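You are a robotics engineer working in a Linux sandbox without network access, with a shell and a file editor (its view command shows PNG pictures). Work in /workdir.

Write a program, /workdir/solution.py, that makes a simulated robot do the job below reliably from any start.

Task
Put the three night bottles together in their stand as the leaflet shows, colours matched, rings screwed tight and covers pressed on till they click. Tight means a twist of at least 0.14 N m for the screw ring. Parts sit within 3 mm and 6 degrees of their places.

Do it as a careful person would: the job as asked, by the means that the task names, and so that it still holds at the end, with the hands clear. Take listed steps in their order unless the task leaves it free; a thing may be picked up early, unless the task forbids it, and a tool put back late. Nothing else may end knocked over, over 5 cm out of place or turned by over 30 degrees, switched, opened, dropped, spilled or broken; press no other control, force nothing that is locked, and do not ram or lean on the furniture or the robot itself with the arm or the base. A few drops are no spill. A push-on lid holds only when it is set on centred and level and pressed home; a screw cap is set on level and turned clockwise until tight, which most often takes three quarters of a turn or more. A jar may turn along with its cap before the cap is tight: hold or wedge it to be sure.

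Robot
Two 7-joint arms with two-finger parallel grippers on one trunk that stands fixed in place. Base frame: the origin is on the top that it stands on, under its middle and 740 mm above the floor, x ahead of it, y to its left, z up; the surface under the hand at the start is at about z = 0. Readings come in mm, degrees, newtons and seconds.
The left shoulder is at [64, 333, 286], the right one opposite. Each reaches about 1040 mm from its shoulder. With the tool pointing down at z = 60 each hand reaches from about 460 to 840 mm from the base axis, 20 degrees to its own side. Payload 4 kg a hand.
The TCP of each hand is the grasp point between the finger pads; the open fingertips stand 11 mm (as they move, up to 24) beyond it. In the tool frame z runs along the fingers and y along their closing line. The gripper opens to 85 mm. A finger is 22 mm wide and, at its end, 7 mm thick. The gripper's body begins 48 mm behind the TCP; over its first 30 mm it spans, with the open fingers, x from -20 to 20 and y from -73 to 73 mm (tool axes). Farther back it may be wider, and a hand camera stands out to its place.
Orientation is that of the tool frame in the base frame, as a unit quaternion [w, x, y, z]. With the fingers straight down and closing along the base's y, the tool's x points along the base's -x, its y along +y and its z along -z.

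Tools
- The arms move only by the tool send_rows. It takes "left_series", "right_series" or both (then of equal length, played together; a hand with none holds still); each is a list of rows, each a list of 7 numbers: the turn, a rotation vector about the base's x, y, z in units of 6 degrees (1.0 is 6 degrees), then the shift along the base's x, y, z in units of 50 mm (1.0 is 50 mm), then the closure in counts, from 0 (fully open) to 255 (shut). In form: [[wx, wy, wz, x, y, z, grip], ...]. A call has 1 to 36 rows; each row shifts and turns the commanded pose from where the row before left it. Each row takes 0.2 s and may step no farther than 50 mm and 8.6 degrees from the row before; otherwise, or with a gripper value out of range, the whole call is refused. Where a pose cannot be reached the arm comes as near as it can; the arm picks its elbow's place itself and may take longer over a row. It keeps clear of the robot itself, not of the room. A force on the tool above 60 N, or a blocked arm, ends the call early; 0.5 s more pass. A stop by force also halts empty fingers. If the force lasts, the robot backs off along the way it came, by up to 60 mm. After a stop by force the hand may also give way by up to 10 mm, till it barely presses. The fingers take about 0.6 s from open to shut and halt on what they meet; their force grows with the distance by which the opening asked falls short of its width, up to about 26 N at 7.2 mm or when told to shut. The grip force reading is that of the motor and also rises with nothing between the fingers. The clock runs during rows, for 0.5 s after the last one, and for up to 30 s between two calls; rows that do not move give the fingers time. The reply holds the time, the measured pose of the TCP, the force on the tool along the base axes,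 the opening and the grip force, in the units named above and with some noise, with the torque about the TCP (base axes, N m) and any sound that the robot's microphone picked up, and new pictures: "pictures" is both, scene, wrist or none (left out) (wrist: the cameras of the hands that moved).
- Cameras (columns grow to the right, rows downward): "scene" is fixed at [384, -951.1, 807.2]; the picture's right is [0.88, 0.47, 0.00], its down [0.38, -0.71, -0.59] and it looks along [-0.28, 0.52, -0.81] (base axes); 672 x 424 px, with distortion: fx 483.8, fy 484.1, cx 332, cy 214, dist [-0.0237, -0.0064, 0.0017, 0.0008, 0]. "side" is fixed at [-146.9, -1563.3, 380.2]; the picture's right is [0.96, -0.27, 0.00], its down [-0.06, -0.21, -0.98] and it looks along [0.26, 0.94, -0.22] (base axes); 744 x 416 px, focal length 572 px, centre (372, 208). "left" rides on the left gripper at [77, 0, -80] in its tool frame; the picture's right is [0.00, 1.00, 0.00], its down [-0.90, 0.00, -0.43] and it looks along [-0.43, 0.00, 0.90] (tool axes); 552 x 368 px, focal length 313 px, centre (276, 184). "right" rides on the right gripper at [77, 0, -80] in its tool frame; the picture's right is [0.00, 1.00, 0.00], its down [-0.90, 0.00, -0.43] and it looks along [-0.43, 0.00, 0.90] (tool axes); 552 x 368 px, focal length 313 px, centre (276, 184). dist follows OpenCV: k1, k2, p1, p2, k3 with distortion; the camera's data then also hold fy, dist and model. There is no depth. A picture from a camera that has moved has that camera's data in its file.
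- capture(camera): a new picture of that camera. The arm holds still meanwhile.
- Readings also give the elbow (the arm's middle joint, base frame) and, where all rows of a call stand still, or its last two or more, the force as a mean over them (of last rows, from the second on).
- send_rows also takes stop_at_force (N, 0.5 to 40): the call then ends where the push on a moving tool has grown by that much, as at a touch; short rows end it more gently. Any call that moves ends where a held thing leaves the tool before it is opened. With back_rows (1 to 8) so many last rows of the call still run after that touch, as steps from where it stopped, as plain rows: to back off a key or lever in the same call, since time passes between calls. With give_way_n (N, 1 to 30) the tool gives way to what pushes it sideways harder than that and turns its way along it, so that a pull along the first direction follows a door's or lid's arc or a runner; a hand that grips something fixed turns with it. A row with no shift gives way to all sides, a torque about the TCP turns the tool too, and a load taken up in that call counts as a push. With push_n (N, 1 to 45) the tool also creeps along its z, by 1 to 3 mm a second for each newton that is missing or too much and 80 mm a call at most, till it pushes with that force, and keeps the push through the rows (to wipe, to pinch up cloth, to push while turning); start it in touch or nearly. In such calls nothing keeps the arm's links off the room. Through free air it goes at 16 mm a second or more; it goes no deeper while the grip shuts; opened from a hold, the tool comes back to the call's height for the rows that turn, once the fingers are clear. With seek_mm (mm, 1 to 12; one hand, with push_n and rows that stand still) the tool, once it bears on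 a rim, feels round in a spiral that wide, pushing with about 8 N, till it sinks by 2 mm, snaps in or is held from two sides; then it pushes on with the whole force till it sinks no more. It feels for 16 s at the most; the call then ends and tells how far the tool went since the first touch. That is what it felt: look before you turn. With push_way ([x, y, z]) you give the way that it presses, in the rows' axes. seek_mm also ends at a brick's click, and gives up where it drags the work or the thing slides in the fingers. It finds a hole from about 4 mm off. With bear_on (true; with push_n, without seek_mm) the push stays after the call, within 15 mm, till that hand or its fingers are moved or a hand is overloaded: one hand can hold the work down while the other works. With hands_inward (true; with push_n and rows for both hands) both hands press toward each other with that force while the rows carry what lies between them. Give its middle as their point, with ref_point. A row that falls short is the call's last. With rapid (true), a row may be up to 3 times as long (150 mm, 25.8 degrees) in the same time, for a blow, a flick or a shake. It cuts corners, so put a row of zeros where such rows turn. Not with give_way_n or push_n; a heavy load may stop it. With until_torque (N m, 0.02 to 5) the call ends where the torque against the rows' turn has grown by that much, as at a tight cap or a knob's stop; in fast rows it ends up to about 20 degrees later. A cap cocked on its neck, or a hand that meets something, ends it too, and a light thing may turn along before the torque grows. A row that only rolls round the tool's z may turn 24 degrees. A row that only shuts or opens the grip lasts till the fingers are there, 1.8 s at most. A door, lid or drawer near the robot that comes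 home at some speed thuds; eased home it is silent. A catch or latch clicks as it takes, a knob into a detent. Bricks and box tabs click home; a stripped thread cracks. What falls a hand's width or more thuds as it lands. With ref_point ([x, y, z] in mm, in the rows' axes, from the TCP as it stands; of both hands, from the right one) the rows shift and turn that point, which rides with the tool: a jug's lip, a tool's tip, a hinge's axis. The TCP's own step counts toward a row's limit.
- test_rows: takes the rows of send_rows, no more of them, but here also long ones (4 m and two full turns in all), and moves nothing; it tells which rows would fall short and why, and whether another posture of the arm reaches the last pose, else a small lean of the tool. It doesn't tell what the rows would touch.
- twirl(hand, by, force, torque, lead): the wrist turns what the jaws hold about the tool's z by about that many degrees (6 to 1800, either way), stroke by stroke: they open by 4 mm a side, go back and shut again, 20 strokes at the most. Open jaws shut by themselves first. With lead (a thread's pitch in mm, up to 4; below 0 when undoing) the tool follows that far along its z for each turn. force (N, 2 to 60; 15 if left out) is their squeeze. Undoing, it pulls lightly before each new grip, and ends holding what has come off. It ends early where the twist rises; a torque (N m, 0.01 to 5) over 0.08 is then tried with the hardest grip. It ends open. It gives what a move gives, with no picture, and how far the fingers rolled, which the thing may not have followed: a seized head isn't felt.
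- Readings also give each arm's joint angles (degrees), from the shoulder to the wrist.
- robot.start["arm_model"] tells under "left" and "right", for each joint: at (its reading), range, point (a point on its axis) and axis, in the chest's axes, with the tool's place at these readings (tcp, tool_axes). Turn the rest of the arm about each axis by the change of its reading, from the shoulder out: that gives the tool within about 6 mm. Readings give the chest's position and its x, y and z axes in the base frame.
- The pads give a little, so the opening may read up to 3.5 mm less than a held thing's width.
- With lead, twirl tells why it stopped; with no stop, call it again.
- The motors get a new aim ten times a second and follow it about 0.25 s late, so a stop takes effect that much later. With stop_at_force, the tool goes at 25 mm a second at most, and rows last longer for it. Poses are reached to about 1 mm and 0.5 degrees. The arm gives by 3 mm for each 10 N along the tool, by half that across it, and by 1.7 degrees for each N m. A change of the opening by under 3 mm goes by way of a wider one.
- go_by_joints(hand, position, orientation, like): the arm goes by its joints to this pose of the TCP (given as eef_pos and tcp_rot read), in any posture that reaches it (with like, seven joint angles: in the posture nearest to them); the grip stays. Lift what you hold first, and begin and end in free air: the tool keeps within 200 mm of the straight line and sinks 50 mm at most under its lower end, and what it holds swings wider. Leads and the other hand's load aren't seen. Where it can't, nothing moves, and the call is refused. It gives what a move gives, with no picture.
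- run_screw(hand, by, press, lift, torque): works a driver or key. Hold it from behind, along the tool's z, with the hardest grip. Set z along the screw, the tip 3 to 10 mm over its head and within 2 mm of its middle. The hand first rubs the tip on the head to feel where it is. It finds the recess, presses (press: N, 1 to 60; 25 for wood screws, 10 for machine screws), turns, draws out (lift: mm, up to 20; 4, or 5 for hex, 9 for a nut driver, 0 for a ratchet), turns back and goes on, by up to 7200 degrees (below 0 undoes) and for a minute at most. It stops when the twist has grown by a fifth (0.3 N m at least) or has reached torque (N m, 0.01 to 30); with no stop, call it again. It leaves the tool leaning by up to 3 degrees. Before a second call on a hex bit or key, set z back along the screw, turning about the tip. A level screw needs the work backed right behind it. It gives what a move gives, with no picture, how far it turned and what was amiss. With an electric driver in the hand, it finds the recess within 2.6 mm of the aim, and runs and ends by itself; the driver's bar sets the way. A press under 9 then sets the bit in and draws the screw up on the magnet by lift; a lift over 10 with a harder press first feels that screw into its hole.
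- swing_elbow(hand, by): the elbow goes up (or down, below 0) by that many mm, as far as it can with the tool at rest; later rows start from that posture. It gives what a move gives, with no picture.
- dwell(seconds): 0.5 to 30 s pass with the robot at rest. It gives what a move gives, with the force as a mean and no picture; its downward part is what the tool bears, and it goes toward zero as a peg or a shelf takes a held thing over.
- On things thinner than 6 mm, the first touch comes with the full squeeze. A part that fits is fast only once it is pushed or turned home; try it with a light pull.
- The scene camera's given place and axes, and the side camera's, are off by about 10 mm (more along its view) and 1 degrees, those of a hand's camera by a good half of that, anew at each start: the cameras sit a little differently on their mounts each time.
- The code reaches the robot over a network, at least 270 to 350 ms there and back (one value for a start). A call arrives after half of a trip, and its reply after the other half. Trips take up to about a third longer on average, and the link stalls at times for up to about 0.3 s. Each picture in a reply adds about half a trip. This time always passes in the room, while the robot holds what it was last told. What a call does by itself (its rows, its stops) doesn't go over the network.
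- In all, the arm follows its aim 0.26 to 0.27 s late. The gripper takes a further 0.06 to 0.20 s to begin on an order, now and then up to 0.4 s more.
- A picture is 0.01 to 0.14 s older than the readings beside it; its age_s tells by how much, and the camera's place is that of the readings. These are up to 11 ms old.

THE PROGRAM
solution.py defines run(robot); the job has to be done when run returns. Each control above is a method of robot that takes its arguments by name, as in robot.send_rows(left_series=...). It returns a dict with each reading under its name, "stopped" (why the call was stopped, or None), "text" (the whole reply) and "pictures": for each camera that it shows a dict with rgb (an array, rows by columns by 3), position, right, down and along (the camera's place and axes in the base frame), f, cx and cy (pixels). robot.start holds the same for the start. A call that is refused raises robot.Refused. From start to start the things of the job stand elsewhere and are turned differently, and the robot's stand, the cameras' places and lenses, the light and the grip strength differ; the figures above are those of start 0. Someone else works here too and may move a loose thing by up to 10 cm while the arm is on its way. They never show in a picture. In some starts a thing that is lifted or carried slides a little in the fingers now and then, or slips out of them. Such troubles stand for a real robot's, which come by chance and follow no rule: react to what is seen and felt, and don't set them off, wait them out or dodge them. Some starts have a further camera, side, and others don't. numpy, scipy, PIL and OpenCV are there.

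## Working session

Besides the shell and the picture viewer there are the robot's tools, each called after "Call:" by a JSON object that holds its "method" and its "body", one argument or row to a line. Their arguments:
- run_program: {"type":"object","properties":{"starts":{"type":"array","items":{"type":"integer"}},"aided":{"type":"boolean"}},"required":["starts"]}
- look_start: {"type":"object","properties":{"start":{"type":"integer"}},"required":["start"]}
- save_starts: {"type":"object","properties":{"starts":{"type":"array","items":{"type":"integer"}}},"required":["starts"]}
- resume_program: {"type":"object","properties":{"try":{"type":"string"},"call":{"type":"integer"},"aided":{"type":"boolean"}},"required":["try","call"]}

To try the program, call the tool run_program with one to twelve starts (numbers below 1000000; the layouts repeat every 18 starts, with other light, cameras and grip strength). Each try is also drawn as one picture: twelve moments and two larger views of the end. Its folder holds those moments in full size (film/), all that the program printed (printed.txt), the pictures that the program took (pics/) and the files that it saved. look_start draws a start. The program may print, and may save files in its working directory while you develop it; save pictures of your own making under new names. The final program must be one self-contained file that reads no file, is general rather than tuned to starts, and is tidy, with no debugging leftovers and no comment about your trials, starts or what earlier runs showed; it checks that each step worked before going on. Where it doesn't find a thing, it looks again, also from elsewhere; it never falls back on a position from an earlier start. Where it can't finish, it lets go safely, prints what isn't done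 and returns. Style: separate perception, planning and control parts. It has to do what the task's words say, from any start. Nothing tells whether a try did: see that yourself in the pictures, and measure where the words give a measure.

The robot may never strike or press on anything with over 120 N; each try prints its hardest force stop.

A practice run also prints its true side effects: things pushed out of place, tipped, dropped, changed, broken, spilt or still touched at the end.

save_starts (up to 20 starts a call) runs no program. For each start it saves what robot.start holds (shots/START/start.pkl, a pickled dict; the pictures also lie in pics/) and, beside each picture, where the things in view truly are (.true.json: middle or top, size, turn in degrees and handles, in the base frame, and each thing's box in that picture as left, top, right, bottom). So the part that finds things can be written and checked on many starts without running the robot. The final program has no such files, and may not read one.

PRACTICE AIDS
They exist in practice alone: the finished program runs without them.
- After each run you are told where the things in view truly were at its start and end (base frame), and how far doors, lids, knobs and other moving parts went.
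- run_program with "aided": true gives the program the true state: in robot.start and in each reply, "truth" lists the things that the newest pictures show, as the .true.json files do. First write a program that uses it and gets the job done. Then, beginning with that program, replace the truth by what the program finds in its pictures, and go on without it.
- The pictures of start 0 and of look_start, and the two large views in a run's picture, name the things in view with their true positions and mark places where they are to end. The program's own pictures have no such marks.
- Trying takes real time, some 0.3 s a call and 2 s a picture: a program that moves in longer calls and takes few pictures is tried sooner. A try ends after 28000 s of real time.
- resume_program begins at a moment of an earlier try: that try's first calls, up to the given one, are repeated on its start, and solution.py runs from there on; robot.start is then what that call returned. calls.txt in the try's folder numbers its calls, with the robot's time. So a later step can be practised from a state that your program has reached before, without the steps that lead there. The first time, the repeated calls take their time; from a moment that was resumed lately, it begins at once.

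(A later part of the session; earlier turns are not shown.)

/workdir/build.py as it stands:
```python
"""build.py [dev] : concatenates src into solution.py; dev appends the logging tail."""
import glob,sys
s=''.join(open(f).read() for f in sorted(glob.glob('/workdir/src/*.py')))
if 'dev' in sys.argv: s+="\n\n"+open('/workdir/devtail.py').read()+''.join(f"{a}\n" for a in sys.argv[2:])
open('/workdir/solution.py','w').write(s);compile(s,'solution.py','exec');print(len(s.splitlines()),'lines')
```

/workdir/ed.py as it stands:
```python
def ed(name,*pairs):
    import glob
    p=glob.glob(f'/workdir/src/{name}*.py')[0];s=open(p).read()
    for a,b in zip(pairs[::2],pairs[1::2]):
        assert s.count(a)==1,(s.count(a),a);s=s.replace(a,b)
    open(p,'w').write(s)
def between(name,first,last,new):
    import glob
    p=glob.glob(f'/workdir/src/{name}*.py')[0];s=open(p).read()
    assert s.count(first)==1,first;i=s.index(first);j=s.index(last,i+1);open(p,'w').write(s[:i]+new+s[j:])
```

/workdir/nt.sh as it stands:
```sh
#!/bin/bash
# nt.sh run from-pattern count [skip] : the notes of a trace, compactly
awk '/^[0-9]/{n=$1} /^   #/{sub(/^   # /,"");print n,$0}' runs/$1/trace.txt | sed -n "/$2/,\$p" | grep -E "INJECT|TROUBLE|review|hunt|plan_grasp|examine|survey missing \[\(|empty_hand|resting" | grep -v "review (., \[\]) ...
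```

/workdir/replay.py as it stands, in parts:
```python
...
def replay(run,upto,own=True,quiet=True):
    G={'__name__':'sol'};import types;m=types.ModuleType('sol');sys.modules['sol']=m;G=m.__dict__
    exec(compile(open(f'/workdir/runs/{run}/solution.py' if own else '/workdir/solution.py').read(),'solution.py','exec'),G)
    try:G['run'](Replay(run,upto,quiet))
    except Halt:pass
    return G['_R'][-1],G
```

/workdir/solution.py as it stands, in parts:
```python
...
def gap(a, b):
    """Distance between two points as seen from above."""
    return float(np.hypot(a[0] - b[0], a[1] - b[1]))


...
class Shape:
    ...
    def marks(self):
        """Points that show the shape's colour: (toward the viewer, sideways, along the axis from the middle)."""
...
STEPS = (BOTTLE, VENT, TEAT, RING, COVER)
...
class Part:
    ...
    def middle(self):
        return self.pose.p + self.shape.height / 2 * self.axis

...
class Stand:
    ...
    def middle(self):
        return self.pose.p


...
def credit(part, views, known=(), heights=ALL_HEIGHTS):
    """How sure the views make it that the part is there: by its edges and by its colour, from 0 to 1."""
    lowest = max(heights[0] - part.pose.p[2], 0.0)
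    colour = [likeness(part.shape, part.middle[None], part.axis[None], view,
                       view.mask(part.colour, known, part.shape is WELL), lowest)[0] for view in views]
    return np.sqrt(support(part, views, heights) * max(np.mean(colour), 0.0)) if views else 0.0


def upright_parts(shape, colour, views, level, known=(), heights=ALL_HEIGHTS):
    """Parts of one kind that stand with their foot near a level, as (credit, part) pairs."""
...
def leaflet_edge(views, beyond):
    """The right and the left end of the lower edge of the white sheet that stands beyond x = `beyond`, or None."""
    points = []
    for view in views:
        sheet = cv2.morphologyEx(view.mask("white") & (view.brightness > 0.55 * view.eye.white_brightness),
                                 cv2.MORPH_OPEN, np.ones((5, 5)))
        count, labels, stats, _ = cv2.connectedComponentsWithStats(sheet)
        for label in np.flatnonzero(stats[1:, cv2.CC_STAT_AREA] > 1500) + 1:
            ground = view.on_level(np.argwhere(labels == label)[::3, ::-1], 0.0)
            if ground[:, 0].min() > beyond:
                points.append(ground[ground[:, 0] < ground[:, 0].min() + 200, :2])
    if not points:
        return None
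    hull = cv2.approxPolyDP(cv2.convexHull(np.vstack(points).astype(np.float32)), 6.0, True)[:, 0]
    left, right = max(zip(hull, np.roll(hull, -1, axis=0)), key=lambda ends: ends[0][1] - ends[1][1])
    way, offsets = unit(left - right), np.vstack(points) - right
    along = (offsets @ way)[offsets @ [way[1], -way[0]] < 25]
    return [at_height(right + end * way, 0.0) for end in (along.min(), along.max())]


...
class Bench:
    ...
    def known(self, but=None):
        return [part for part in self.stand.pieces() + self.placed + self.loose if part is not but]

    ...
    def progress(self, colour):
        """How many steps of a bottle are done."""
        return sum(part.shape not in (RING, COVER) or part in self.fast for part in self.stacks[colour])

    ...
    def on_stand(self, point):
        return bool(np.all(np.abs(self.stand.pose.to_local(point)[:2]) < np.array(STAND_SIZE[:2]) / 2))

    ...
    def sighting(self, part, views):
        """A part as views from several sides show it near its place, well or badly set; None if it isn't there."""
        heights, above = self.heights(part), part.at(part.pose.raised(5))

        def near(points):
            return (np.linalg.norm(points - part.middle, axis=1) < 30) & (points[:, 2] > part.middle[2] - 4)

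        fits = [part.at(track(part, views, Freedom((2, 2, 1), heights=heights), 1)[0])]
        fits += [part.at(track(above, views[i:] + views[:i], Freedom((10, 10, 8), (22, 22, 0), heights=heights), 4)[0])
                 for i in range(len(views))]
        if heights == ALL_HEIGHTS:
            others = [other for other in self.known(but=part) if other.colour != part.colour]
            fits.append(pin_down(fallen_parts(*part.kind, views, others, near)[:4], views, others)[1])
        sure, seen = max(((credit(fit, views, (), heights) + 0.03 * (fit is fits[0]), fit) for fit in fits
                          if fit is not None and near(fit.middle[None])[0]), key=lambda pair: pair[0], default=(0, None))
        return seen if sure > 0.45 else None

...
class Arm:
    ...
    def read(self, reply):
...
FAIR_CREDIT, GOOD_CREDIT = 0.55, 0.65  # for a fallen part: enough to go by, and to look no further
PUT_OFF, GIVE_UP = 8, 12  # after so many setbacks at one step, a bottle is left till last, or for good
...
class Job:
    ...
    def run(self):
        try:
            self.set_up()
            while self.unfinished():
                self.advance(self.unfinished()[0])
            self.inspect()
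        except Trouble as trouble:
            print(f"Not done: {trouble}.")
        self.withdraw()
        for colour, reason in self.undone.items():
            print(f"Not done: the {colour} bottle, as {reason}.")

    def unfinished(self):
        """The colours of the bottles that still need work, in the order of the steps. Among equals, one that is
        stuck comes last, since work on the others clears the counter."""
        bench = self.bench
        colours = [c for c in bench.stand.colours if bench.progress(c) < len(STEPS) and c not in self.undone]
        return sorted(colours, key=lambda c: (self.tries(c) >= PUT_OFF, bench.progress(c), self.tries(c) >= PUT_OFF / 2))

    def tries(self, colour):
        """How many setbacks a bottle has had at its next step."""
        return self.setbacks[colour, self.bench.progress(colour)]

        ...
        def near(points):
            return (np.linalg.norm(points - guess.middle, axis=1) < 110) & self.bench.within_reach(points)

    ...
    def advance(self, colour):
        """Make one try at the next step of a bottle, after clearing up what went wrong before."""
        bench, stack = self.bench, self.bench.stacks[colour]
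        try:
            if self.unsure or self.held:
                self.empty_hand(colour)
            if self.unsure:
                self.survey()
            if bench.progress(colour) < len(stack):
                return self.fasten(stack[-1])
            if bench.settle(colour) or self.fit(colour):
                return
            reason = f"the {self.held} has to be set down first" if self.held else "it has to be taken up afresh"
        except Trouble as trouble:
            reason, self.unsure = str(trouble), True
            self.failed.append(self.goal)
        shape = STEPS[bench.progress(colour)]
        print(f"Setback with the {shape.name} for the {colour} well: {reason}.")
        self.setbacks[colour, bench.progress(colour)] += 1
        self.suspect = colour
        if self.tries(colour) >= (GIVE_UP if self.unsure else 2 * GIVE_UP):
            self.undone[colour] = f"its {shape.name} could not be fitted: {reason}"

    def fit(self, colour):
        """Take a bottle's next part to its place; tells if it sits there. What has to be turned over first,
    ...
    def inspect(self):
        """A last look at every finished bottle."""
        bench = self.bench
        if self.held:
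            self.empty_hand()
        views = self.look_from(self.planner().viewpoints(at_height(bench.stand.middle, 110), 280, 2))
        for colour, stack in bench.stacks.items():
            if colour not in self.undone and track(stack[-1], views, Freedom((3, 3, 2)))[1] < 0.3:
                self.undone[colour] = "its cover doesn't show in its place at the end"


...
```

Call:
{"method": "run_program", "body": {
  "starts": [0,2,4,7,12,13,14,15],
  "aided": true
}}

```text
start 0: the program ran to its end; ended at 2272 s after 820 calls; force stops 0; side effects: none; picture: runs/027_start0/film.png
truly, at the start (base frame, mm): bottle stand middle [185.0, -344.0, 16.0], turned -98.0 degrees; night bottle middle [170.0, -54.0, 57.0], turned -90.0 degrees; vent tube middle [261.0, 23.0, 55.0], turned -90.0 degrees; silicone teat middle [122.0, -556.0, 23.0], turned -90.0 degrees; night bottle middle [170.0, -130.0, 57.0], turned -90.0 degrees; vent tube middle [262.0, -53.0, 55.0], turned -90.0 degrees; silicone teat middle [122.0, -632.0, 23.0], turned -90.0 degrees; night bottle middle [169.0, 22.0, 57.0], turned -90.0 degrees; vent tube middle [262.0, -129.0, 55.0], turned -90.0 degrees; silicone teat middle [121.0, -708.0, 23.0], turned -90.0 degrees; screw ring middle [196.0, -708.0, 14.0], turned 90.0 degrees; teat cover middle [272.0, -632.0, 28.0], turned 90.0 degrees; screw ring middle [197.0, -556.0, 14.0], turned 90.0 degrees; teat cover middle [271.0, -708.0, 28.0], turned 90.0 degrees; screw ring middle [197.0, -632.0, 14.0], turned 90.0 degrees; teat cover middle [272.0, -556.0, 28.0], turned 90.0 degrees
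truly, at the end (base frame, mm): bottle stand middle [185.0, -345.0, 16.0], turned -98.0 degrees; night bottle middle [197.0, -258.0, 61.0], turned -136.0 degrees; vent tube middle [261.0, 23.0, 55.0], turned -90.0 degrees; silicone teat middle [197.0, -258.0, 135.0], turned 0.0 degrees; night bottle middle [715.0, -114.0, 26.0], turned -163.0 degrees; vent tube middle [174.0, -432.0, 82.0], turned 139.0 degrees; silicone teat middle [174.0, -432.0, 135.0], turned -60.0 degrees; night bottle middle [174.0, -432.0, 61.0], turned 146.0 degrees; vent tube middle [197.0, -258.0, 82.0], turned -112.0 degrees; silicone teat middle [121.0, -708.0, 23.0], turned -90.0 degrees; screw ring middle [197.0, -258.0, 112.0], turned 63.0 degrees; teat cover middle [197.0, -258.0, 137.0], turned 173.0 degrees; screw ring middle [197.0, -556.0, 14.0], turned 90.0 degrees; teat cover middle [271.0, -708.0, 28.0], turned 90.0 degrees; screw ring middle [174.0, -432.0, 112.0], turned -46.0 degrees; teat cover middle [174.0, -432.0, 137.0], turned 72.0 degrees
INJECT ('carry', 'bottle', 1) [ 215.8 -273.8  239.9]
Setback with the bottle for the red well: the held thing left the tool.
Setback with the bottle for the red well: it is nowhere to be seen.
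Setback with the bottle for the red well: it is nowhere to be seen.
Setback with the bottle for the red well: it is nowhere to be seen.
Setback with the bottle for the red well: it is nowhere to be seen.
Setback with the bottle for the red well: it is nowhere to be seen.
Setback with the bottle for the red well: it is nowhere to be seen.
Setback with the bottle for the red well: it is nowhere to be seen.
INJECT ('carry', 'teat', 1) [ 121.8 -634.4  159.5]
Setback with the teat for the purple well: the held thing left the tool.
Setback with the bottle for the red well: it is nowhere to be seen.
Setback with the bottle for the red well: it is nowhere to be seen.
Setback with the bottle for the red well: it is nowhere to be seen.
Setback with the bottle for the red well: it is nowhere to be seen.
Not done: the red bottle, as its bottle could not be fitted: it is nowhere to be seen.
sim 2271 calls 821 real 2601 MB 465

start 2: the program ran to its end; ended at 1174 s after 512 calls; force stops 0; side effects: none; picture: runs/027_start2/film.png
truly, at the start (base frame, mm): bottle stand middle [191.0, -341.0, 16.0], turned -100.0 degrees; night bottle middle [173.0, -49.0, 57.0], turned -89.0 degrees; vent tube middle [263.0, 28.0, 55.0], turned -89.0 degrees; silicone teat middle [126.0, -553.0, 23.0], turned -89.0 degrees; night bottle middle [174.0, -125.0, 57.0], turned -89.0 degrees; vent tube middle [265.0, -48.0, 55.0], turned -89.0 degrees; silicone teat middle [128.0, -629.0, 23.0], turned -89.0 degrees; night bottle middle [171.0, 27.0, 57.0], turned -89.0 degrees; vent tube middle [266.0, -124.0, 55.0], turned -89.0 degrees; silicone teat middle [130.0, -705.0, 23.0], turned -89.0 degrees; screw ring middle [205.0, -704.0, 14.0], turned 91.0 degrees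; teat cover middle [278.0, -626.0, 28.0], turned 91.0 degrees; screw ring middle [201.0, -552.0, 14.0], turned 91.0 degrees; teat cover middle [280.0, -702.0, 28.0], turned 91.0 degrees; screw ring middle [203.0, -628.0, 14.0], turned 91.0 degrees; teat cover middle [276.0, -550.0, 28.0], turned 91.0 degrees
truly, at the end (base frame, mm): bottle stand middle [191.0, -341.0, 16.0], turned -100.0 degrees; night bottle middle [207.0, -254.0, 61.0], turned -138.0 degrees; vent tube middle [176.0, -428.0, 82.0], turned 164.0 degrees; silicone teat middle [176.0, -429.0, 135.0], turned 165.0 degrees; night bottle middle [191.0, -341.0, 61.0], turned -164.0 degrees; vent tube middle [190.0, -340.0, 82.0], turned -159.0 degrees; silicone teat middle [207.0, -254.0, 135.0], turned 11.0 degrees; night bottle middle [176.0, -428.0, 61.0], turned 146.0 degrees; vent tube middle [207.0, -254.0, 82.0], turned 24.0 degrees; silicone teat middle [190.0, -341.0, 135.0], turned -26.0 degrees; screw ring middle [207.0, -254.0, 112.0], turned 61.0 degrees; teat cover middle [207.0, -254.0, 137.0], turned 174.0 degrees; screw ring middle [191.0, -341.0, 112.0], turned 16.0 degrees; teat cover middle [191.0, -341.0, 137.0], turned 145.0 degrees; screw ring middle [176.0, -428.0, 112.0], turned -19.0 degrees; teat cover middle [176.0, -428.0, 137.0], turned 97.0 degrees
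INJECT ('carry', 'vent', 0) [ 227.3 -226.9  241.7]
Setback with the vent for the yellow well: the held thing left the tool.
INJECT ('carry', 'teat', 0) [ 247.6 -371.2  184.6]
Setback with the teat for the yellow well: the held thing left the tool.
Setback with the teat for the yellow well: the teat has to be set down first.
sim 1174 calls 513 real 1150 MB 306

start 4: the program ran to its end; ended at 1039 s after 453 calls; force stops 0; side effects: none; picture: runs/027_start4/film.png
truly, at the start (base frame, mm): bottle stand middle [189.0, -344.0, 16.0], turned -82.0 degrees; night bottle middle [167.0, -46.0, 57.0], turned -76.0 degrees; vent tube middle [239.0, 50.0, 55.0], turned -76.0 degrees; silicone teat middle [103.0, -550.0, 23.0], turned -91.0 degrees; night bottle middle [185.0, -120.0, 57.0], turned -76.0 degrees; vent tube middle [257.0, -24.0, 55.0], turned -76.0 degrees; silicone teat middle [101.0, -626.0, 23.0], turned -91.0 degrees; night bottle middle [149.0, 28.0, 57.0], turned -76.0 degrees; vent tube middle [274.0, -98.0, 55.0], turned -76.0 degrees; silicone teat middle [100.0, -702.0, 23.0], turned -91.0 degrees; screw ring middle [175.0, -704.0, 14.0], turned 89.0 degrees; teat cover middle [251.0, -629.0, 28.0], turned 89.0 degrees; screw ring middle [177.0, -552.0, 14.0], turned 89.0 degrees; teat cover middle [250.0, -705.0, 28.0], turned 89.0 degrees; screw ring middle [176.0, -628.0, 14.0], turned 89.0 degrees; teat cover middle [252.0, -553.0, 28.0], turned 89.0 degrees
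truly, at the end (base frame, mm): bottle stand middle [189.0, -344.0, 16.0], turned -82.0 degrees; night bottle middle [178.0, -257.0, 61.0], turned -126.0 degrees; vent tube middle [202.0, -432.0, 82.0], turned -145.0 degrees; silicone teat middle [177.0, -257.0, 135.0], turned 4.0 degrees; night bottle middle [189.0, -344.0, 61.0], turned -149.0 degrees; vent tube middle [188.0, -344.0, 82.0], turned -149.0 degrees; silicone teat middle [188.0, -344.0, 135.0], turned -20.0 degrees; night bottle middle [202.0, -431.0, 61.0], turned 156.0 degrees; vent tube middle [177.0, -257.0, 82.0], turned -105.0 degrees; silicone teat middle [201.0, -432.0, 135.0], turned -56.0 degrees; screw ring middle [178.0, -257.0, 112.0], turned 56.0 degrees; teat cover middle [178.0, -257.0, 137.0], turned 179.0 degrees; screw ring middle [189.0, -344.0, 112.0], turned 16.0 degrees; teat cover middle [189.0, -344.0, 137.0], turned 149.0 degrees; screw ring middle [202.0, -431.0, 112.0], turned -14.0 degrees; teat cover middle [202.0, -431.0, 137.0], turned 101.0 degrees
INJECT ('carry', 'vent', 2) [ 290.9 -185.   261.8]
Setback with the vent for the purple well: the held thing left the tool.
INJECT ('carry', 'ring', 2) [ 206.4 -526.8  200. ]
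Setback with the ring for the purple well: the held thing left the tool.
sim 1038 calls 454 real 1050 MB 315

start 7: the program ran to its end; ended at 1103 s after 476 calls; force stops 0; side effects: none; picture: runs/027_start7/film.png
truly, at the start (base frame, mm): bottle stand middle [161.0, 156.0, 16.0], turned -87.0 degrees; night bottle middle [174.0, 504.0, 57.0], turned -94.0 degrees; vent tube middle [270.0, 574.0, 55.0], turned -94.0 degrees; silicone teat middle [107.0, -47.0, 23.0], turned -90.0 degrees; night bottle middle [169.0, 428.0, 57.0], turned -94.0 degrees; vent tube middle [265.0, 498.0, 55.0], turned -94.0 degrees; silicone teat middle [107.0, -123.0, 23.0], turned -90.0 degrees; night bottle middle [179.0, 580.0, 57.0], turned -94.0 degrees; vent tube middle [260.0, 422.0, 55.0], turned -94.0 degrees; silicone teat middle [106.0, -199.0, 23.0], turned -90.0 degrees; screw ring middle [181.0, -199.0, 14.0], turned 90.0 degrees; teat cover middle [257.0, -124.0, 28.0], turned 90.0 degrees; screw ring middle [182.0, -47.0, 14.0], turned 90.0 degrees; teat cover middle [256.0, -200.0, 28.0], turned 90.0 degrees; screw ring middle [182.0, -123.0, 14.0], turned 90.0 degrees; teat cover middle [257.0, -48.0, 28.0], turned 90.0 degrees
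truly, at the end (base frame, mm): bottle stand middle [161.0, 155.0, 16.0], turned -87.0 degrees; night bottle middle [157.0, 243.0, 61.0], turned 161.0 degrees; vent tube middle [166.0, 68.0, 82.0], turned 143.0 degrees; silicone teat middle [157.0, 243.0, 135.0], turned -72.0 degrees; night bottle middle [161.0, 156.0, 61.0], turned 156.0 degrees; vent tube middle [161.0, 156.0, 82.0], turned 157.0 degrees; silicone teat middle [161.0, 156.0, 135.0], turned -104.0 degrees; night bottle middle [167.0, 67.0, 61.0], turned 124.0 degrees; vent tube middle [157.0, 243.0, 82.0], turned -18.0 degrees; silicone teat middle [166.0, 68.0, 135.0], turned -179.0 degrees; screw ring middle [157.0, 243.0, 112.0], turned -15.0 degrees; teat cover middle [157.0, 243.0, 137.0], turned 115.0 degrees; screw ring middle [161.0, 156.0, 112.0], turned -39.0 degrees; teat cover middle [161.0, 156.0, 137.0], turned 166.0 degrees; screw ring middle [167.0, 67.0, 112.0], turned -46.0 degrees; teat cover middle [167.0, 67.0, 137.0], turned 83.0 degrees
INJECT ('carry', 'vent', 0) [222.5 288.5 241.3]
Setback with the vent for the yellow well: the held thing left the tool.
INJECT ('carry', 'cover', 1) [220.   10.4 201. ]
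Setback with the cover for the red well: the held thing left the tool.
Setback with the cover for the red well: the red cover has to be set down first.
sim 1103 calls 477 real 1097 MB 314

start 12: the program ran to its end; ended at 987 s after 428 calls; force stops 0; side effects: none; picture: runs/027_start12/film.png
truly, at the start (base frame, mm): bottle stand middle [196.0, -346.0, 16.0], turned -99.0 degrees; night bottle middle [170.0, -19.0, 57.0], turned -97.0 degrees; vent tube middle [270.0, 46.0, 55.0], turned -97.0 degrees; silicone teat middle [94.0, -554.0, 23.0], turned -89.0 degrees; night bottle middle [161.0, -95.0, 57.0], turned -97.0 degrees; vent tube middle [261.0, -30.0, 55.0], turned -97.0 degrees; silicone teat middle [94.0, -630.0, 23.0], turned -89.0 degrees; night bottle middle [178.0, 56.0, 57.0], turned -97.0 degrees; vent tube middle [252.0, -105.0, 55.0], turned -97.0 degrees; silicone teat middle [95.0, -706.0, 23.0], turned -89.0 degrees; screw ring middle [170.0, -705.0, 14.0], turned 91.0 degrees; teat cover middle [244.0, -628.0, 28.0], turned 91.0 degrees; screw ring middle [169.0, -553.0, 14.0], turned 91.0 degrees; teat cover middle [245.0, -704.0, 28.0], turned 91.0 degrees; screw ring middle [169.0, -629.0, 14.0], turned 91.0 degrees; teat cover middle [244.0, -552.0, 28.0], turned 91.0 degrees
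truly, at the end (base frame, mm): bottle stand middle [196.0, -345.0, 16.0], turned -99.0 degrees; night bottle middle [211.0, -258.0, 61.0], turned -104.0 degrees; vent tube middle [183.0, -432.0, 82.0], turned 153.0 degrees; silicone teat middle [211.0, -258.0, 135.0], turned 12.0 degrees; night bottle middle [197.0, -345.0, 61.0], turned -176.0 degrees; vent tube middle [196.0, -345.0, 82.0], turned -157.0 degrees; silicone teat middle [197.0, -345.0, 135.0], turned -16.0 degrees; night bottle middle [183.0, -433.0, 61.0], turned 143.0 degrees; vent tube middle [211.0, -258.0, 82.0], turned -128.0 degrees; silicone teat middle [183.0, -432.0, 135.0], turned -51.0 degrees; screw ring middle [211.0, -258.0, 112.0], turned 45.0 degrees; teat cover middle [211.0, -258.0, 137.0], turned 175.0 degrees; screw ring middle [197.0, -345.0, 112.0], turned 14.0 degrees; teat cover middle [197.0, -345.0, 137.0], turned 151.0 degrees; screw ring middle [183.0, -433.0, 112.0], turned -21.0 degrees; teat cover middle [183.0, -433.0, 137.0], turned 124.0 degrees
INJECT ('carry', 'bottle', 0) [192.7 -50.  240.7]
Setback with the bottle for the yellow well: the held thing left the tool.
INJECT ('carry', 'cover', 2) [ 244.7 -552.9  131.4]
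Setback with the cover for the purple well: the held thing left the tool.
sim 987 calls 429 real 988 MB 289

start 13: the program ran to its end; ended at 1309 s after 567 calls; force stops 0; side effects: none; picture: runs/027_start13/film.png
truly, at the start (base frame, mm): bottle stand middle [177.0, -323.0, 16.0], turned -88.0 degrees; night bottle middle [165.0, -34.0, 57.0], turned -90.0 degrees; vent tube middle [258.0, 41.0, 55.0], turned -90.0 degrees; silicone teat middle [85.0, -566.0, 23.0], turned -87.0 degrees; night bottle middle [165.0, -110.0, 57.0], turned -90.0 degrees; vent tube middle [257.0, -35.0, 55.0], turned -90.0 degrees; silicone teat middle [90.0, -642.0, 23.0], turned -87.0 degrees; night bottle middle [166.0, 42.0, 57.0], turned -90.0 degrees; vent tube middle [257.0, -111.0, 55.0], turned -90.0 degrees; silicone teat middle [94.0, -718.0, 23.0], turned -87.0 degrees; screw ring middle [169.0, -713.0, 14.0], turned 93.0 degrees; teat cover middle [239.0, -633.0, 28.0], turned 93.0 degrees; screw ring middle [160.0, -562.0, 14.0], turned 93.0 degrees; teat cover middle [244.0, -709.0, 28.0], turned 93.0 degrees; screw ring middle [164.0, -638.0, 14.0], turned 93.0 degrees; teat cover middle [235.0, -557.0, 28.0], turned 93.0 degrees
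truly, at the end (base frame, mm): bottle stand middle [178.0, -324.0, 16.0], turned -88.0 degrees; night bottle middle [174.0, -235.0, 61.0], turned -130.0 degrees; vent tube middle [182.0, -411.0, 82.0], turned 169.0 degrees; silicone teat middle [174.0, -235.0, 135.0], turned 30.0 degrees; night bottle middle [178.0, -323.0, 61.0], turned -165.0 degrees; vent tube middle [178.0, -324.0, 82.0], turned -151.0 degrees; silicone teat middle [178.0, -324.0, 135.0], turned -8.0 degrees; night bottle middle [182.0, -412.0, 61.0], turned 158.0 degrees; vent tube middle [174.0, -235.0, 82.0], turned -107.0 degrees; silicone teat middle [182.0, -412.0, 135.0], turned -133.0 degrees; screw ring middle [174.0, -235.0, 112.0], turned 150.0 degrees; teat cover middle [174.0, -235.0, 137.0], turned -164.0 degrees; screw ring middle [178.0, -323.0, 112.0], turned 26.0 degrees; teat cover middle [178.0, -323.0, 137.0], turned 112.0 degrees; screw ring middle [182.0, -412.0, 112.0], turned -11.0 degrees; teat cover middle [182.0, -412.0, 137.0], turned 111.0 degrees
INJECT ('carry', 'teat', 2) [ 189.  -600.5  201.5]
Setback with the teat for the purple well: the held thing left the tool.
Setback with the teat for the purple well: the teat has to be set down first.
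Setback with the teat for the purple well: the teat has to be set down first.
INJECT ('carry', 'cover', 1) [ 262.8 -391.8  219.5]
Setback with the cover for the red well: the held thing left the tool.
Setback with the cover for the red well: the red cover has to be set down first.
sim 1309 calls 568 real 1279 MB 328

start 14: the program ran to its end; ended at 929 s after 410 calls; force stops 0; side effects: none; picture: runs/027_start14/film.png
truly, at the start (base frame, mm): bottle stand middle [179.0, -332.0, 16.0], turned -96.0 degrees; night bottle middle [152.0, -15.0, 57.0], turned -97.0 degrees; vent tube middle [253.0, 49.0, 55.0], turned -97.0 degrees; silicone teat middle [81.0, -576.0, 23.0], turned -80.0 degrees; night bottle middle [143.0, -90.0, 57.0], turned -97.0 degrees; vent tube middle [244.0, -27.0, 55.0], turned -97.0 degrees; silicone teat middle [95.0, -651.0, 23.0], turned -80.0 degrees; night bottle middle [162.0, 60.0, 57.0], turned -97.0 degrees; vent tube middle [234.0, -102.0, 55.0], turned -97.0 degrees; silicone teat middle [109.0, -726.0, 23.0], turned -80.0 degrees; screw ring middle [182.0, -712.0, 14.0], turned 100.0 degrees; teat cover middle [243.0, -624.0, 28.0], turned 100.0 degrees; screw ring middle [155.0, -563.0, 14.0], turned 100.0 degrees; teat cover middle [256.0, -699.0, 28.0], turned 100.0 degrees; screw ring middle [169.0, -638.0, 14.0], turned 100.0 degrees; teat cover middle [229.0, -549.0, 28.0], turned 100.0 degrees
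truly, at the end (base frame, mm): bottle stand middle [180.0, -332.0, 16.0], turned -96.0 degrees; night bottle middle [189.0, -243.0, 61.0], turned -142.0 degrees; vent tube middle [171.0, -419.0, 82.0], turned 155.0 degrees; silicone teat middle [189.0, -244.0, 135.0], turned 31.0 degrees; night bottle middle [180.0, -332.0, 61.0], turned -178.0 degrees; vent tube middle [180.0, -332.0, 82.0], turned -166.0 degrees; silicone teat middle [180.0, -333.0, 135.0], turned -6.0 degrees; night bottle middle [171.0, -419.0, 61.0], turned 141.0 degrees; vent tube middle [189.0, -243.0, 82.0], turned -125.0 degrees; silicone teat middle [171.0, -419.0, 135.0], turned -42.0 degrees; screw ring middle [189.0, -243.0, 112.0], turned 151.0 degrees; teat cover middle [189.0, -243.0, 137.0], turned -163.0 degrees; screw ring middle [180.0, -332.0, 112.0], turned 24.0 degrees; teat cover middle [180.0, -332.0, 137.0], turned 161.0 degrees; screw ring middle [171.0, -419.0, 112.0], turned 79.0 degrees; teat cover middle [171.0, -419.0, 137.0], turned 119.0 degrees
INJECT ('carry', 'bottle', 2) [ 294.4 -202.2  239.2]
Setback with the bottle for the purple well: the held thing left the tool.
INJECT ('carry', 'ring', 1) [ 155.9 -565.2  170.9]
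Setback with the ring for the red well: the held thing left the tool.
sim 929 calls 411 real 940 MB 309

start 15: the program ran to its end; ended at 1527 s after 592 calls; force stops 0; side effects: none; picture: runs/027_start15/film.png
truly, at the start (base frame, mm): bottle stand middle [194.0, -345.0, 16.0], turned -88.0 degrees; night bottle middle [153.0, -27.0, 57.0], turned -90.0 degrees; vent tube middle [245.0, 48.0, 55.0], turned -90.0 degrees; silicone teat middle [87.0, -562.0, 23.0], turned -86.0 degrees; night bottle middle [152.0, -103.0, 57.0], turned -90.0 degrees; vent tube middle [245.0, -28.0, 55.0], turned -90.0 degrees; silicone teat middle [92.0, -638.0, 23.0], turned -86.0 degrees; night bottle middle [153.0, 49.0, 57.0], turned -90.0 degrees; vent tube middle [244.0, -104.0, 55.0], turned -90.0 degrees; silicone teat middle [97.0, -714.0, 23.0], turned -86.0 degrees; screw ring middle [172.0, -709.0, 14.0], turned 94.0 degrees; teat cover middle [242.0, -629.0, 28.0], turned 94.0 degrees; screw ring middle [162.0, -558.0, 14.0], turned 94.0 degrees; teat cover middle [247.0, -705.0, 28.0], turned 94.0 degrees; screw ring middle [167.0, -633.0, 14.0], turned 94.0 degrees; teat cover middle [237.0, -553.0, 28.0], turned 94.0 degrees
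truly, at the end (base frame, mm): bottle stand middle [194.0, -344.0, 16.0], turned -88.0 degrees; night bottle middle [191.0, -255.0, 61.0], turned -71.0 degrees; vent tube middle [198.0, -432.0, 82.0], turned 150.0 degrees; silicone teat middle [191.0, -255.0, 135.0], turned 17.0 degrees; night bottle middle [195.0, -344.0, 61.0], turned -150.0 degrees; vent tube middle [194.0, -344.0, 82.0], turned -162.0 degrees; silicone teat middle [194.0, -343.0, 135.0], turned -18.0 degrees; night bottle middle [198.0, -432.0, 61.0], turned 148.0 degrees; vent tube middle [191.0, -255.0, 82.0], turned -125.0 degrees; silicone teat middle [198.0, -432.0, 135.0], turned -58.0 degrees; screw ring middle [191.0, -255.0, 112.0], turned 179.0 degrees; teat cover middle [191.0, -255.0, 137.0], turned -176.0 degrees; screw ring middle [195.0, -344.0, 112.0], turned 20.0 degrees; teat cover middle [195.0, -344.0, 137.0], turned 155.0 degrees; screw ring middle [198.0, -432.0, 112.0], turned 67.0 degrees; teat cover middle [198.0, -432.0, 137.0], turned 111.0 degrees
INJECT ('carry', 'bottle', 0) [ 203.1 -121.8  241.1]
Setback with the bottle for the yellow well: the held thing left the tool.
Setback with the bottle for the yellow well: the yellow bottle has to be set down first.
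Setback with the bottle for the red well: the red bottle doesn't show in the fingers as it should.
INJECT ('carry', 'ring', 0) [ 287.1 -553.2  200.2]
Setback with the ring for the yellow well: the held thing left the tool.
sim 1527 calls 593 real 1638 MB 367
```

```bash
cd /workdir && ls runs | tail -3 && python3 build.py && awk 'length>120{print FILENAME":"FNR": "length}' src/*.py; python3 -m pyflakes solution.py 2>&1 | head; ./nt.sh 027_start15 "INJECT drop ('carry', 'bottle'" 16
```

```text
027_start2
027_start4
027_start7
2018 lines
src/b_parts.py:23: 126
src/b_parts.py:36: 123
src/b_parts.py:59: 123
src/c_see.py:91: 122
src/c_see.py:196: 124
src/c_see.py:244: 122
src/c_see.py:295: 121
src/c_see.py:324: 121
src/c_tfind.py:118: 124
src/c_ubench.py:75: 121
src/c_ubench.py:120: 121
src/c_ubench.py:129: 123
src/c_ubench.py:150: 121
src/f_job.py:59: 121
src/f_job.py:154: 121
src/f_job.py:163: 123
python3.13: No module named pyflakes
36 INJECT drop ('carry', 'bottle', 0, 0.6) yellow bottle [203.1 -121.8 241.1]
38 TROUBLE hover the held thing left the tool
71 hunt ['yellow bottle [162.4 -182.4 25.6] 90']
119 hunt ['yellow bottle [162.4 -182.5 25.8] 90', 'red bottle [-8.9 -252. 25.4] 90']
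119 G False low=84.5 az=7 lean=24 slant=90
123 examine True yellow bottle err=[-0.8 1.8 -0.2] tilt=90.7/90
135 G True low=84.5 az=24 lean=25 slant=25
142 examine True yellow bottle err=[-0.6 0.8 -0.1] tilt=0.0/0
142 G True low=84.5 az=24 lean=25 slant=25
147 examine True yellow bottle err=[-0.8 0.9 -0.2] tilt=0.0/0
159 G True low=84.5 az=-28 lean=35 slant=55
174 examine True red bottle err=[-0.8 1.4 -0.6] tilt=90.3/90
195 TROUBLE measure_held the red bottle doesn't show in the fingers as it should
223 hunt []
248 hunt []
248 G True low=84.5 az=84 lean=25 slant=25
```

View /workdir/runs/027_start0/film.png

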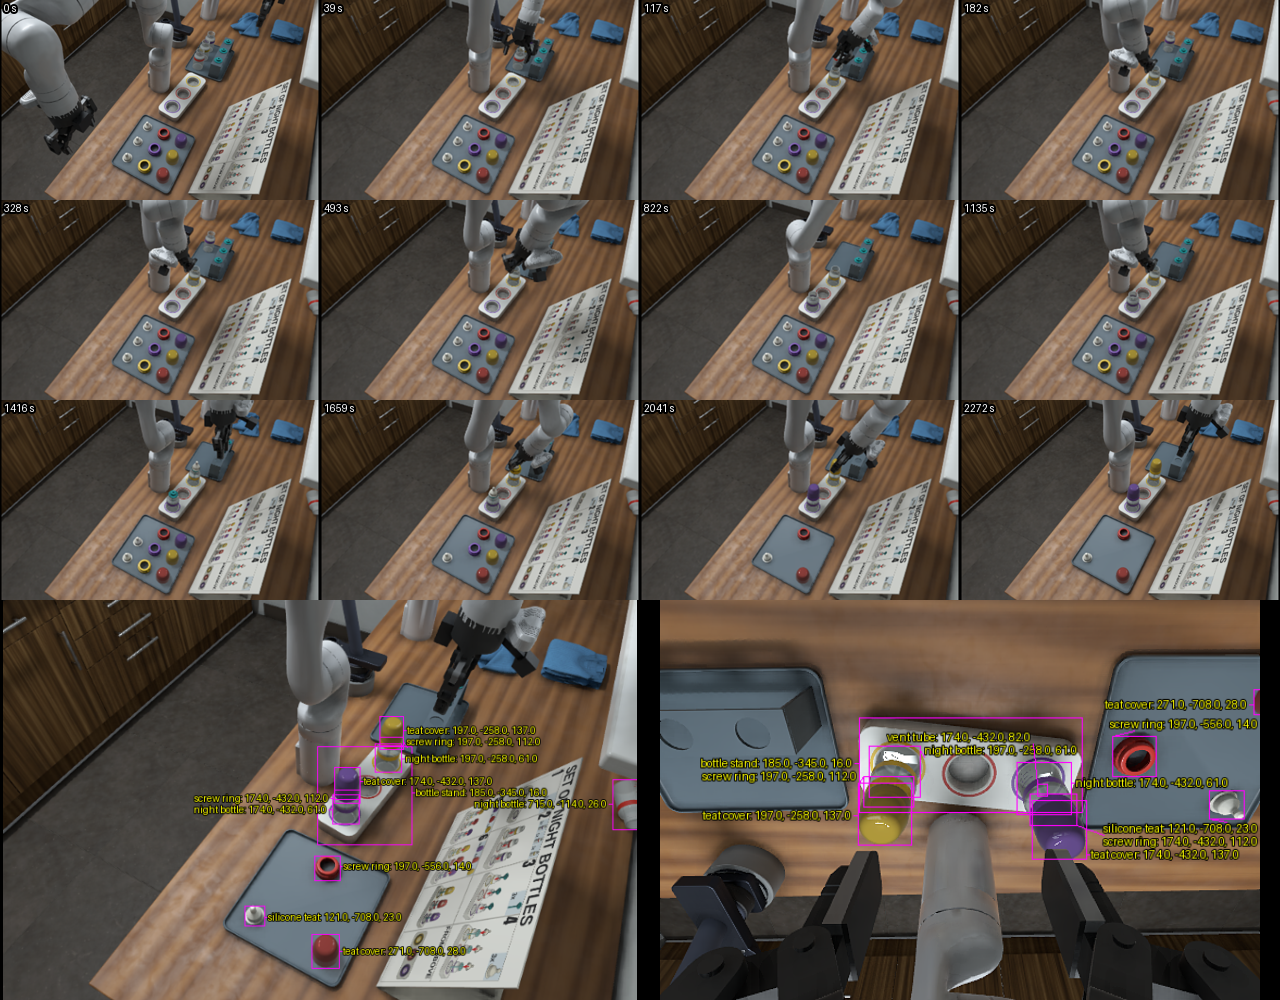

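```bash
cd /workdir && awk 'length>120{print FILENAME":"FNR": "$0}' src/*.py; python3 - <<'EOF'
import ast,re,collections
s=open('/workdir/solution.py').read();t=ast.parse(s)
names=collections.Counter(re.findall(r'[A-Za-z_][A-Za-z_0-9]*',s))
for n in ast.walk(t):
    if isinstance(n,(ast.FunctionDef,ast.ClassDef)) and names[n.name]<2 and not n.name.startswith('__'):print('unused def',n.name)
    if isinstance(n,ast.alias) and names[n.asname or n.name]<2:print('unused import',n.name)
for n in t.body:
    if isinstance(n,ast.Assign):
        for x in ast.walk(n.targets[0]):
            if isinstance(x,ast.Name) and names[x.id]<2:print('unused const',x.id)
for f in ast.walk(t):
    if isinstance(f,ast.FunctionDef):
        st={x.id for x in ast.walk(f) if isinstance(x,ast.Name) and isinstance(x.ctx,ast.Store)}|{a.arg for a in f.args.args};ld={x.id for x in ast.walk(f) if isinstance(x,ast.Name) and isinstance(x.ctx,ast.Load)}
        u=st-ld-{'_','self'}
        if u:print('unused local',f.name,u)
for a in {x.attr for x in ast.walk(t) if isinstance(x,ast.Attribute) and isinstance(x.ctx,ast.Store)}:
    if not any(isinstance(x,ast.Attribute) and x.attr==a and isinstance(x.ctx,ast.Load) for x in ast.walk(t)):print('unused attr',a)
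EOF
```

```text
src/b_parts.py:23:         solid = np.zeros((int(self.height / self.CELL) + 2 * margin, 2 * int(self.radius / self.CELL) + 4 * margin), np.uint8)
src/b_parts.py:36:         at = np.interp((np.arange(72) + 0.5) / 72 * lengths.sum(), np.append(0, lengths.cumsum()), range(len(lengths) + 1))
src/b_parts.py:59:                       (5.1, 23.7), (4.6, 26.9), (5.2, 30), (5.8, 33.1), (4.7, 35.7), (2.8, 37.6), (0, 38)], creases=(2, 3))
src/c_see.py:91:                 a, b = (np.multiply(low, (1, side, 1)) - origin) / rays, (np.multiply(high, (1, side, 1)) - origin) / rays
src/c_see.py:196:         rows.append(np.column_stack([np.tile([r, z], (count, 1)), angles, np.tile([*outward, 0, 1, 0, painted], (count, 1)),
src/c_see.py:244:     merit = ((here >= before) & (here > after)) * strength * np.sqrt(np.abs(here)) * np.exp(-0.5 * (offsets / reach) ** 2)
src/c_see.py:295:             step = np.linalg.solve((rows.T * weights) @ rows + np.eye(len(spread)), rows.T @ (weights * offsets) - total)
src/c_see.py:324:     points, pixels, normals, signs = (a[every] for a in (contour.points, contour.pixels, contour.normals, contour.signs))
src/c_tfind.py:118:     middles = seeds - axes * dice.choice(shape.marks[:, 2], (len(seeds), 1)) + dice.normal(0, shape.radius / 2, seeds.shape)
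src/c_ubench.py:75:         """Which points lie over the counter, and not in mid-air, the robot or the stand, or on or behind the leaflet."""
src/c_ubench.py:120:                           if fit is not None and near(fit.middle[None])[0]), key=lambda pair: pair[0], default=(0, None))
src/c_ubench.py:129:             candidates += [(sure, part) for sure, part in upright_parts(shape, colour, views, level, self.known(), heights)
src/c_ubench.py:150:         spots = np.array([(x, self.stand.middle[1] + y, 0.0) for x in range(120, 420, 25) for y in range(-475, 476, 25)])
src/f_job.py:59:         return sorted(colours, key=lambda c: (self.tries(c) >= PUT_OFF, bench.progress(c), self.tries(c) >= PUT_OFF / 2))
src/f_job.py:154:         """Find the loose parts; those that are on a bottle or not upright roughly in these views, then from close by."""
src/f_job.py:163:                 if len(tried) < 3 and finds[-1][0] < GOOD_CREDIT and all(gap(guess.middle, place) > 50 for place in tried):
unused local leaflet_edge {'count'}
```

```bash
cd /workdir && cat > /tmp/e5.py <<'EOF'
import sys; sys.path.insert(0,'/workdir')
from ed import ed,between
ed('b_',
'''        solid = np.zeros((int(self.height / self.CELL) + 2 * margin, 2 * int(self.radius / self.CELL) + 4 * margin), np.uint8)
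''','''        rows, columns = int(self.height / self.CELL), int(self.radius / self.CELL)
        solid = np.zeros((rows + 2 * margin, 2 * columns + 4 * margin), np.uint8)
''',
'''        at = np.interp((np.arange(72) + 0.5) / 72 * lengths.sum(), np.append(0, lengths.cumsum()), range(len(lengths) + 1))
''','''        corners = np.append(0, lengths.cumsum())
        at = np.interp((np.arange(72) + 0.5) / 72 * lengths.sum(), corners, range(len(corners)))
''',
'(2.8, 37.6), (0, 38)], creases=(2, 3))','(2.8, 37.6), (0, 38)],\n             creases=(2, 3))')
ed('c_see',
'a, b = (np.multiply(low, (1, side, 1)) - origin) / rays, (np.multiply(high, (1, side, 1)) - origin) / rays',
'a, b = ((np.multiply(corner, (1, side, 1)) - origin) / rays for corner in (low, high))',
'''        rows.append(np.column_stack([np.tile([r, z], (count, 1)), angles, np.tile([*outward, 0, 1, 0, painted], (count, 1)),
                                     faces[0] & faces[1]])[keep])
''','''        rows.append(np.column_stack([np.tile([r, z], (count, 1)), angles,
                                     np.tile([*outward, 0, 1, 0, painted], (count, 1)), faces[0] & faces[1]])[keep])
''',
'''    merit = ((here >= before) & (here > after)) * strength * np.sqrt(np.abs(here)) * np.exp(-0.5 * (offsets / reach) ** 2)
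''','''    crest = (here >= before) & (here > after)
    merit = crest * strength * np.sqrt(np.abs(here)) * np.exp(-0.5 * (offsets / reach) ** 2)
''',
'''            step = np.linalg.solve((rows.T * weights) @ rows + np.eye(len(spread)), rows.T @ (weights * offsets) - total)
''','''            stiffness = (rows.T * weights) @ rows + np.eye(len(spread))
            step = np.linalg.solve(stiffness, rows.T @ (weights * offsets) - total)
''',
'''    points, pixels, normals, signs = (a[every] for a in (contour.points, contour.pixels, contour.normals, contour.signs))
''','''    points, pixels = contour.points[every], contour.pixels[every]
    normals, signs = contour.normals[every], contour.signs[every]
''')
ed('c_t',
'''    middles = seeds - axes * dice.choice(shape.marks[:, 2], (len(seeds), 1)) + dice.normal(0, shape.radius / 2, seeds.shape)
''','''    middles = seeds - axes * dice.choice(shape.marks[:, 2], (len(seeds), 1))
    middles += dice.normal(0, shape.radius / 2, seeds.shape)
''','        count, labels, stats, _ =','        _, labels, stats, _ =')
ed('c_u',
'"""Which points lie over the counter, and not in mid-air, the robot or the stand, or on or behind the leaflet."""',
'"""Where a loose part may be: over the counter, not in mid-air, the robot or the stand, nor past the leaflet."""',
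'''        sure, seen = max(((credit(fit, views, (), heights) + 0.03 * (fit is fits[0]), fit) for fit in fits
                          if fit is not None and near(fit.middle[None])[0]), key=lambda pair: pair[0], default=(0, None))
''','''        rated = [(credit(fit, views, (), heights) + 0.03 * (fit is fits[0]), fit) for fit in fits
                 if fit is not None and near(fit.middle[None])[0]]
        sure, seen = max(rated, key=lambda pair: pair[0], default=(0, None))
''',
'''            candidates += [(sure, part) for sure, part in upright_parts(shape, colour, views, level, self.known(), heights)
                           if not self.on_stand(part.middle)]
''','''            found = upright_parts(shape, colour, views, level, self.known(), heights)
            candidates += [(sure, part) for sure, part in found if not self.on_stand(part.middle)]
''',
'''        spots = np.array([(x, self.stand.middle[1] + y, 0.0) for x in range(120, 420, 25) for y in range(-475, 476, 25)])
''','''        grid = product(range(120, 420, 25), range(-475, 476, 25))
        spots = np.array([(x, self.stand.middle[1] + y, 0.0) for x, y in grid])
''')
ed('f_',
'''        bench = self.bench
        colours = [c for c in bench.stand.colours if bench.progress(c) < len(STEPS) and c not in self.undone]
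        return sorted(colours, key=lambda c: (self.tries(c) >= PUT_OFF, bench.progress(c), self.tries(c) >= PUT_OFF / 2))
''','''        progress, tries = self.bench.progress, self.tries
        colours = [c for c in self.bench.stand.colours if progress(c) < len(STEPS) and c not in self.undone]
        return sorted(colours, key=lambda c: (tries(c) >= PUT_OFF, progress(c), tries(c) >= PUT_OFF / 2))
''',
'"""Find the loose parts; those that are on a bottle or not upright roughly in these views, then from close by."""',
'"""Find the loose parts in these views, with a closer look at those that are on a bottle or not upright."""',
'''                if len(tried) < 3 and finds[-1][0] < GOOD_CREDIT and all(gap(guess.middle, place) > 50 for place in tried):
''','''                if len(tried) == 3 or finds[-1][0] >= GOOD_CREDIT:
                    break
                if all(gap(guess.middle, place) > 50 for place in tried):
''',
'''        for colour, reason in self.undone.items():
            print(f"Not done: the {colour} bottle, as {reason}.")
''','''        for reason in self.undone.values():
            print(f"Not done: {reason}.")
''',
'''self.undone[colour] = f"its {shape.name} could not be fitted: {reason}"''',
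'''self.undone[colour] = f"the {colour} well still lacks its {shape.name} and what follows; {reason}"''',
'''self.undone[colour] = "its cover doesn't show in its place at the end"''',
'''self.undone[colour] = f"the {colour} cover doesn't show in its place at the end"''')
EOF
python3 /tmp/e5.py && python3 build.py && awk 'length>120{print FILENAME":"FNR": "length}' src/*.py; grep -n -i "truth\|debug\|open(\|pickle\|trial\|start [0-9]" solution.py; python3 build.py dev "$(cat inject.py)" "PLANS={4:[('carry','vent',2,.55),('carry','ring',2,.7)]}" && time python3 -c "
import replay
j,G=replay.replay('027_start4',10000,own=False)
print([j.bench.progress(c) for c in j.bench.stand.colours],j.undone)"; python3 build.py
```

```text
2029 lines
621:        trial = copy(thing)
622:        displace(trial, change, freedom.axes)
623:        refine([trial], views, [freedom])
624:        results.append((trial.pose, support(trial, views, freedom.heights)))
2122 lines
INJECT ('carry', 'vent', 2) [ 290.9 -185.   261.8]
Setback with the vent for the purple well: the held thing left the tool.
INJECT ('carry', 'ring', 2) [ 206.4 -526.8  200. ]
Setback with the ring for the purple well: the held thing left the tool.
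sim 1038 calls 0 real 125 MB 346
[5, 5, 5] {}
2029 lines
real	2m8.155s
user	2m3.470s
sys	0m2.195s
```

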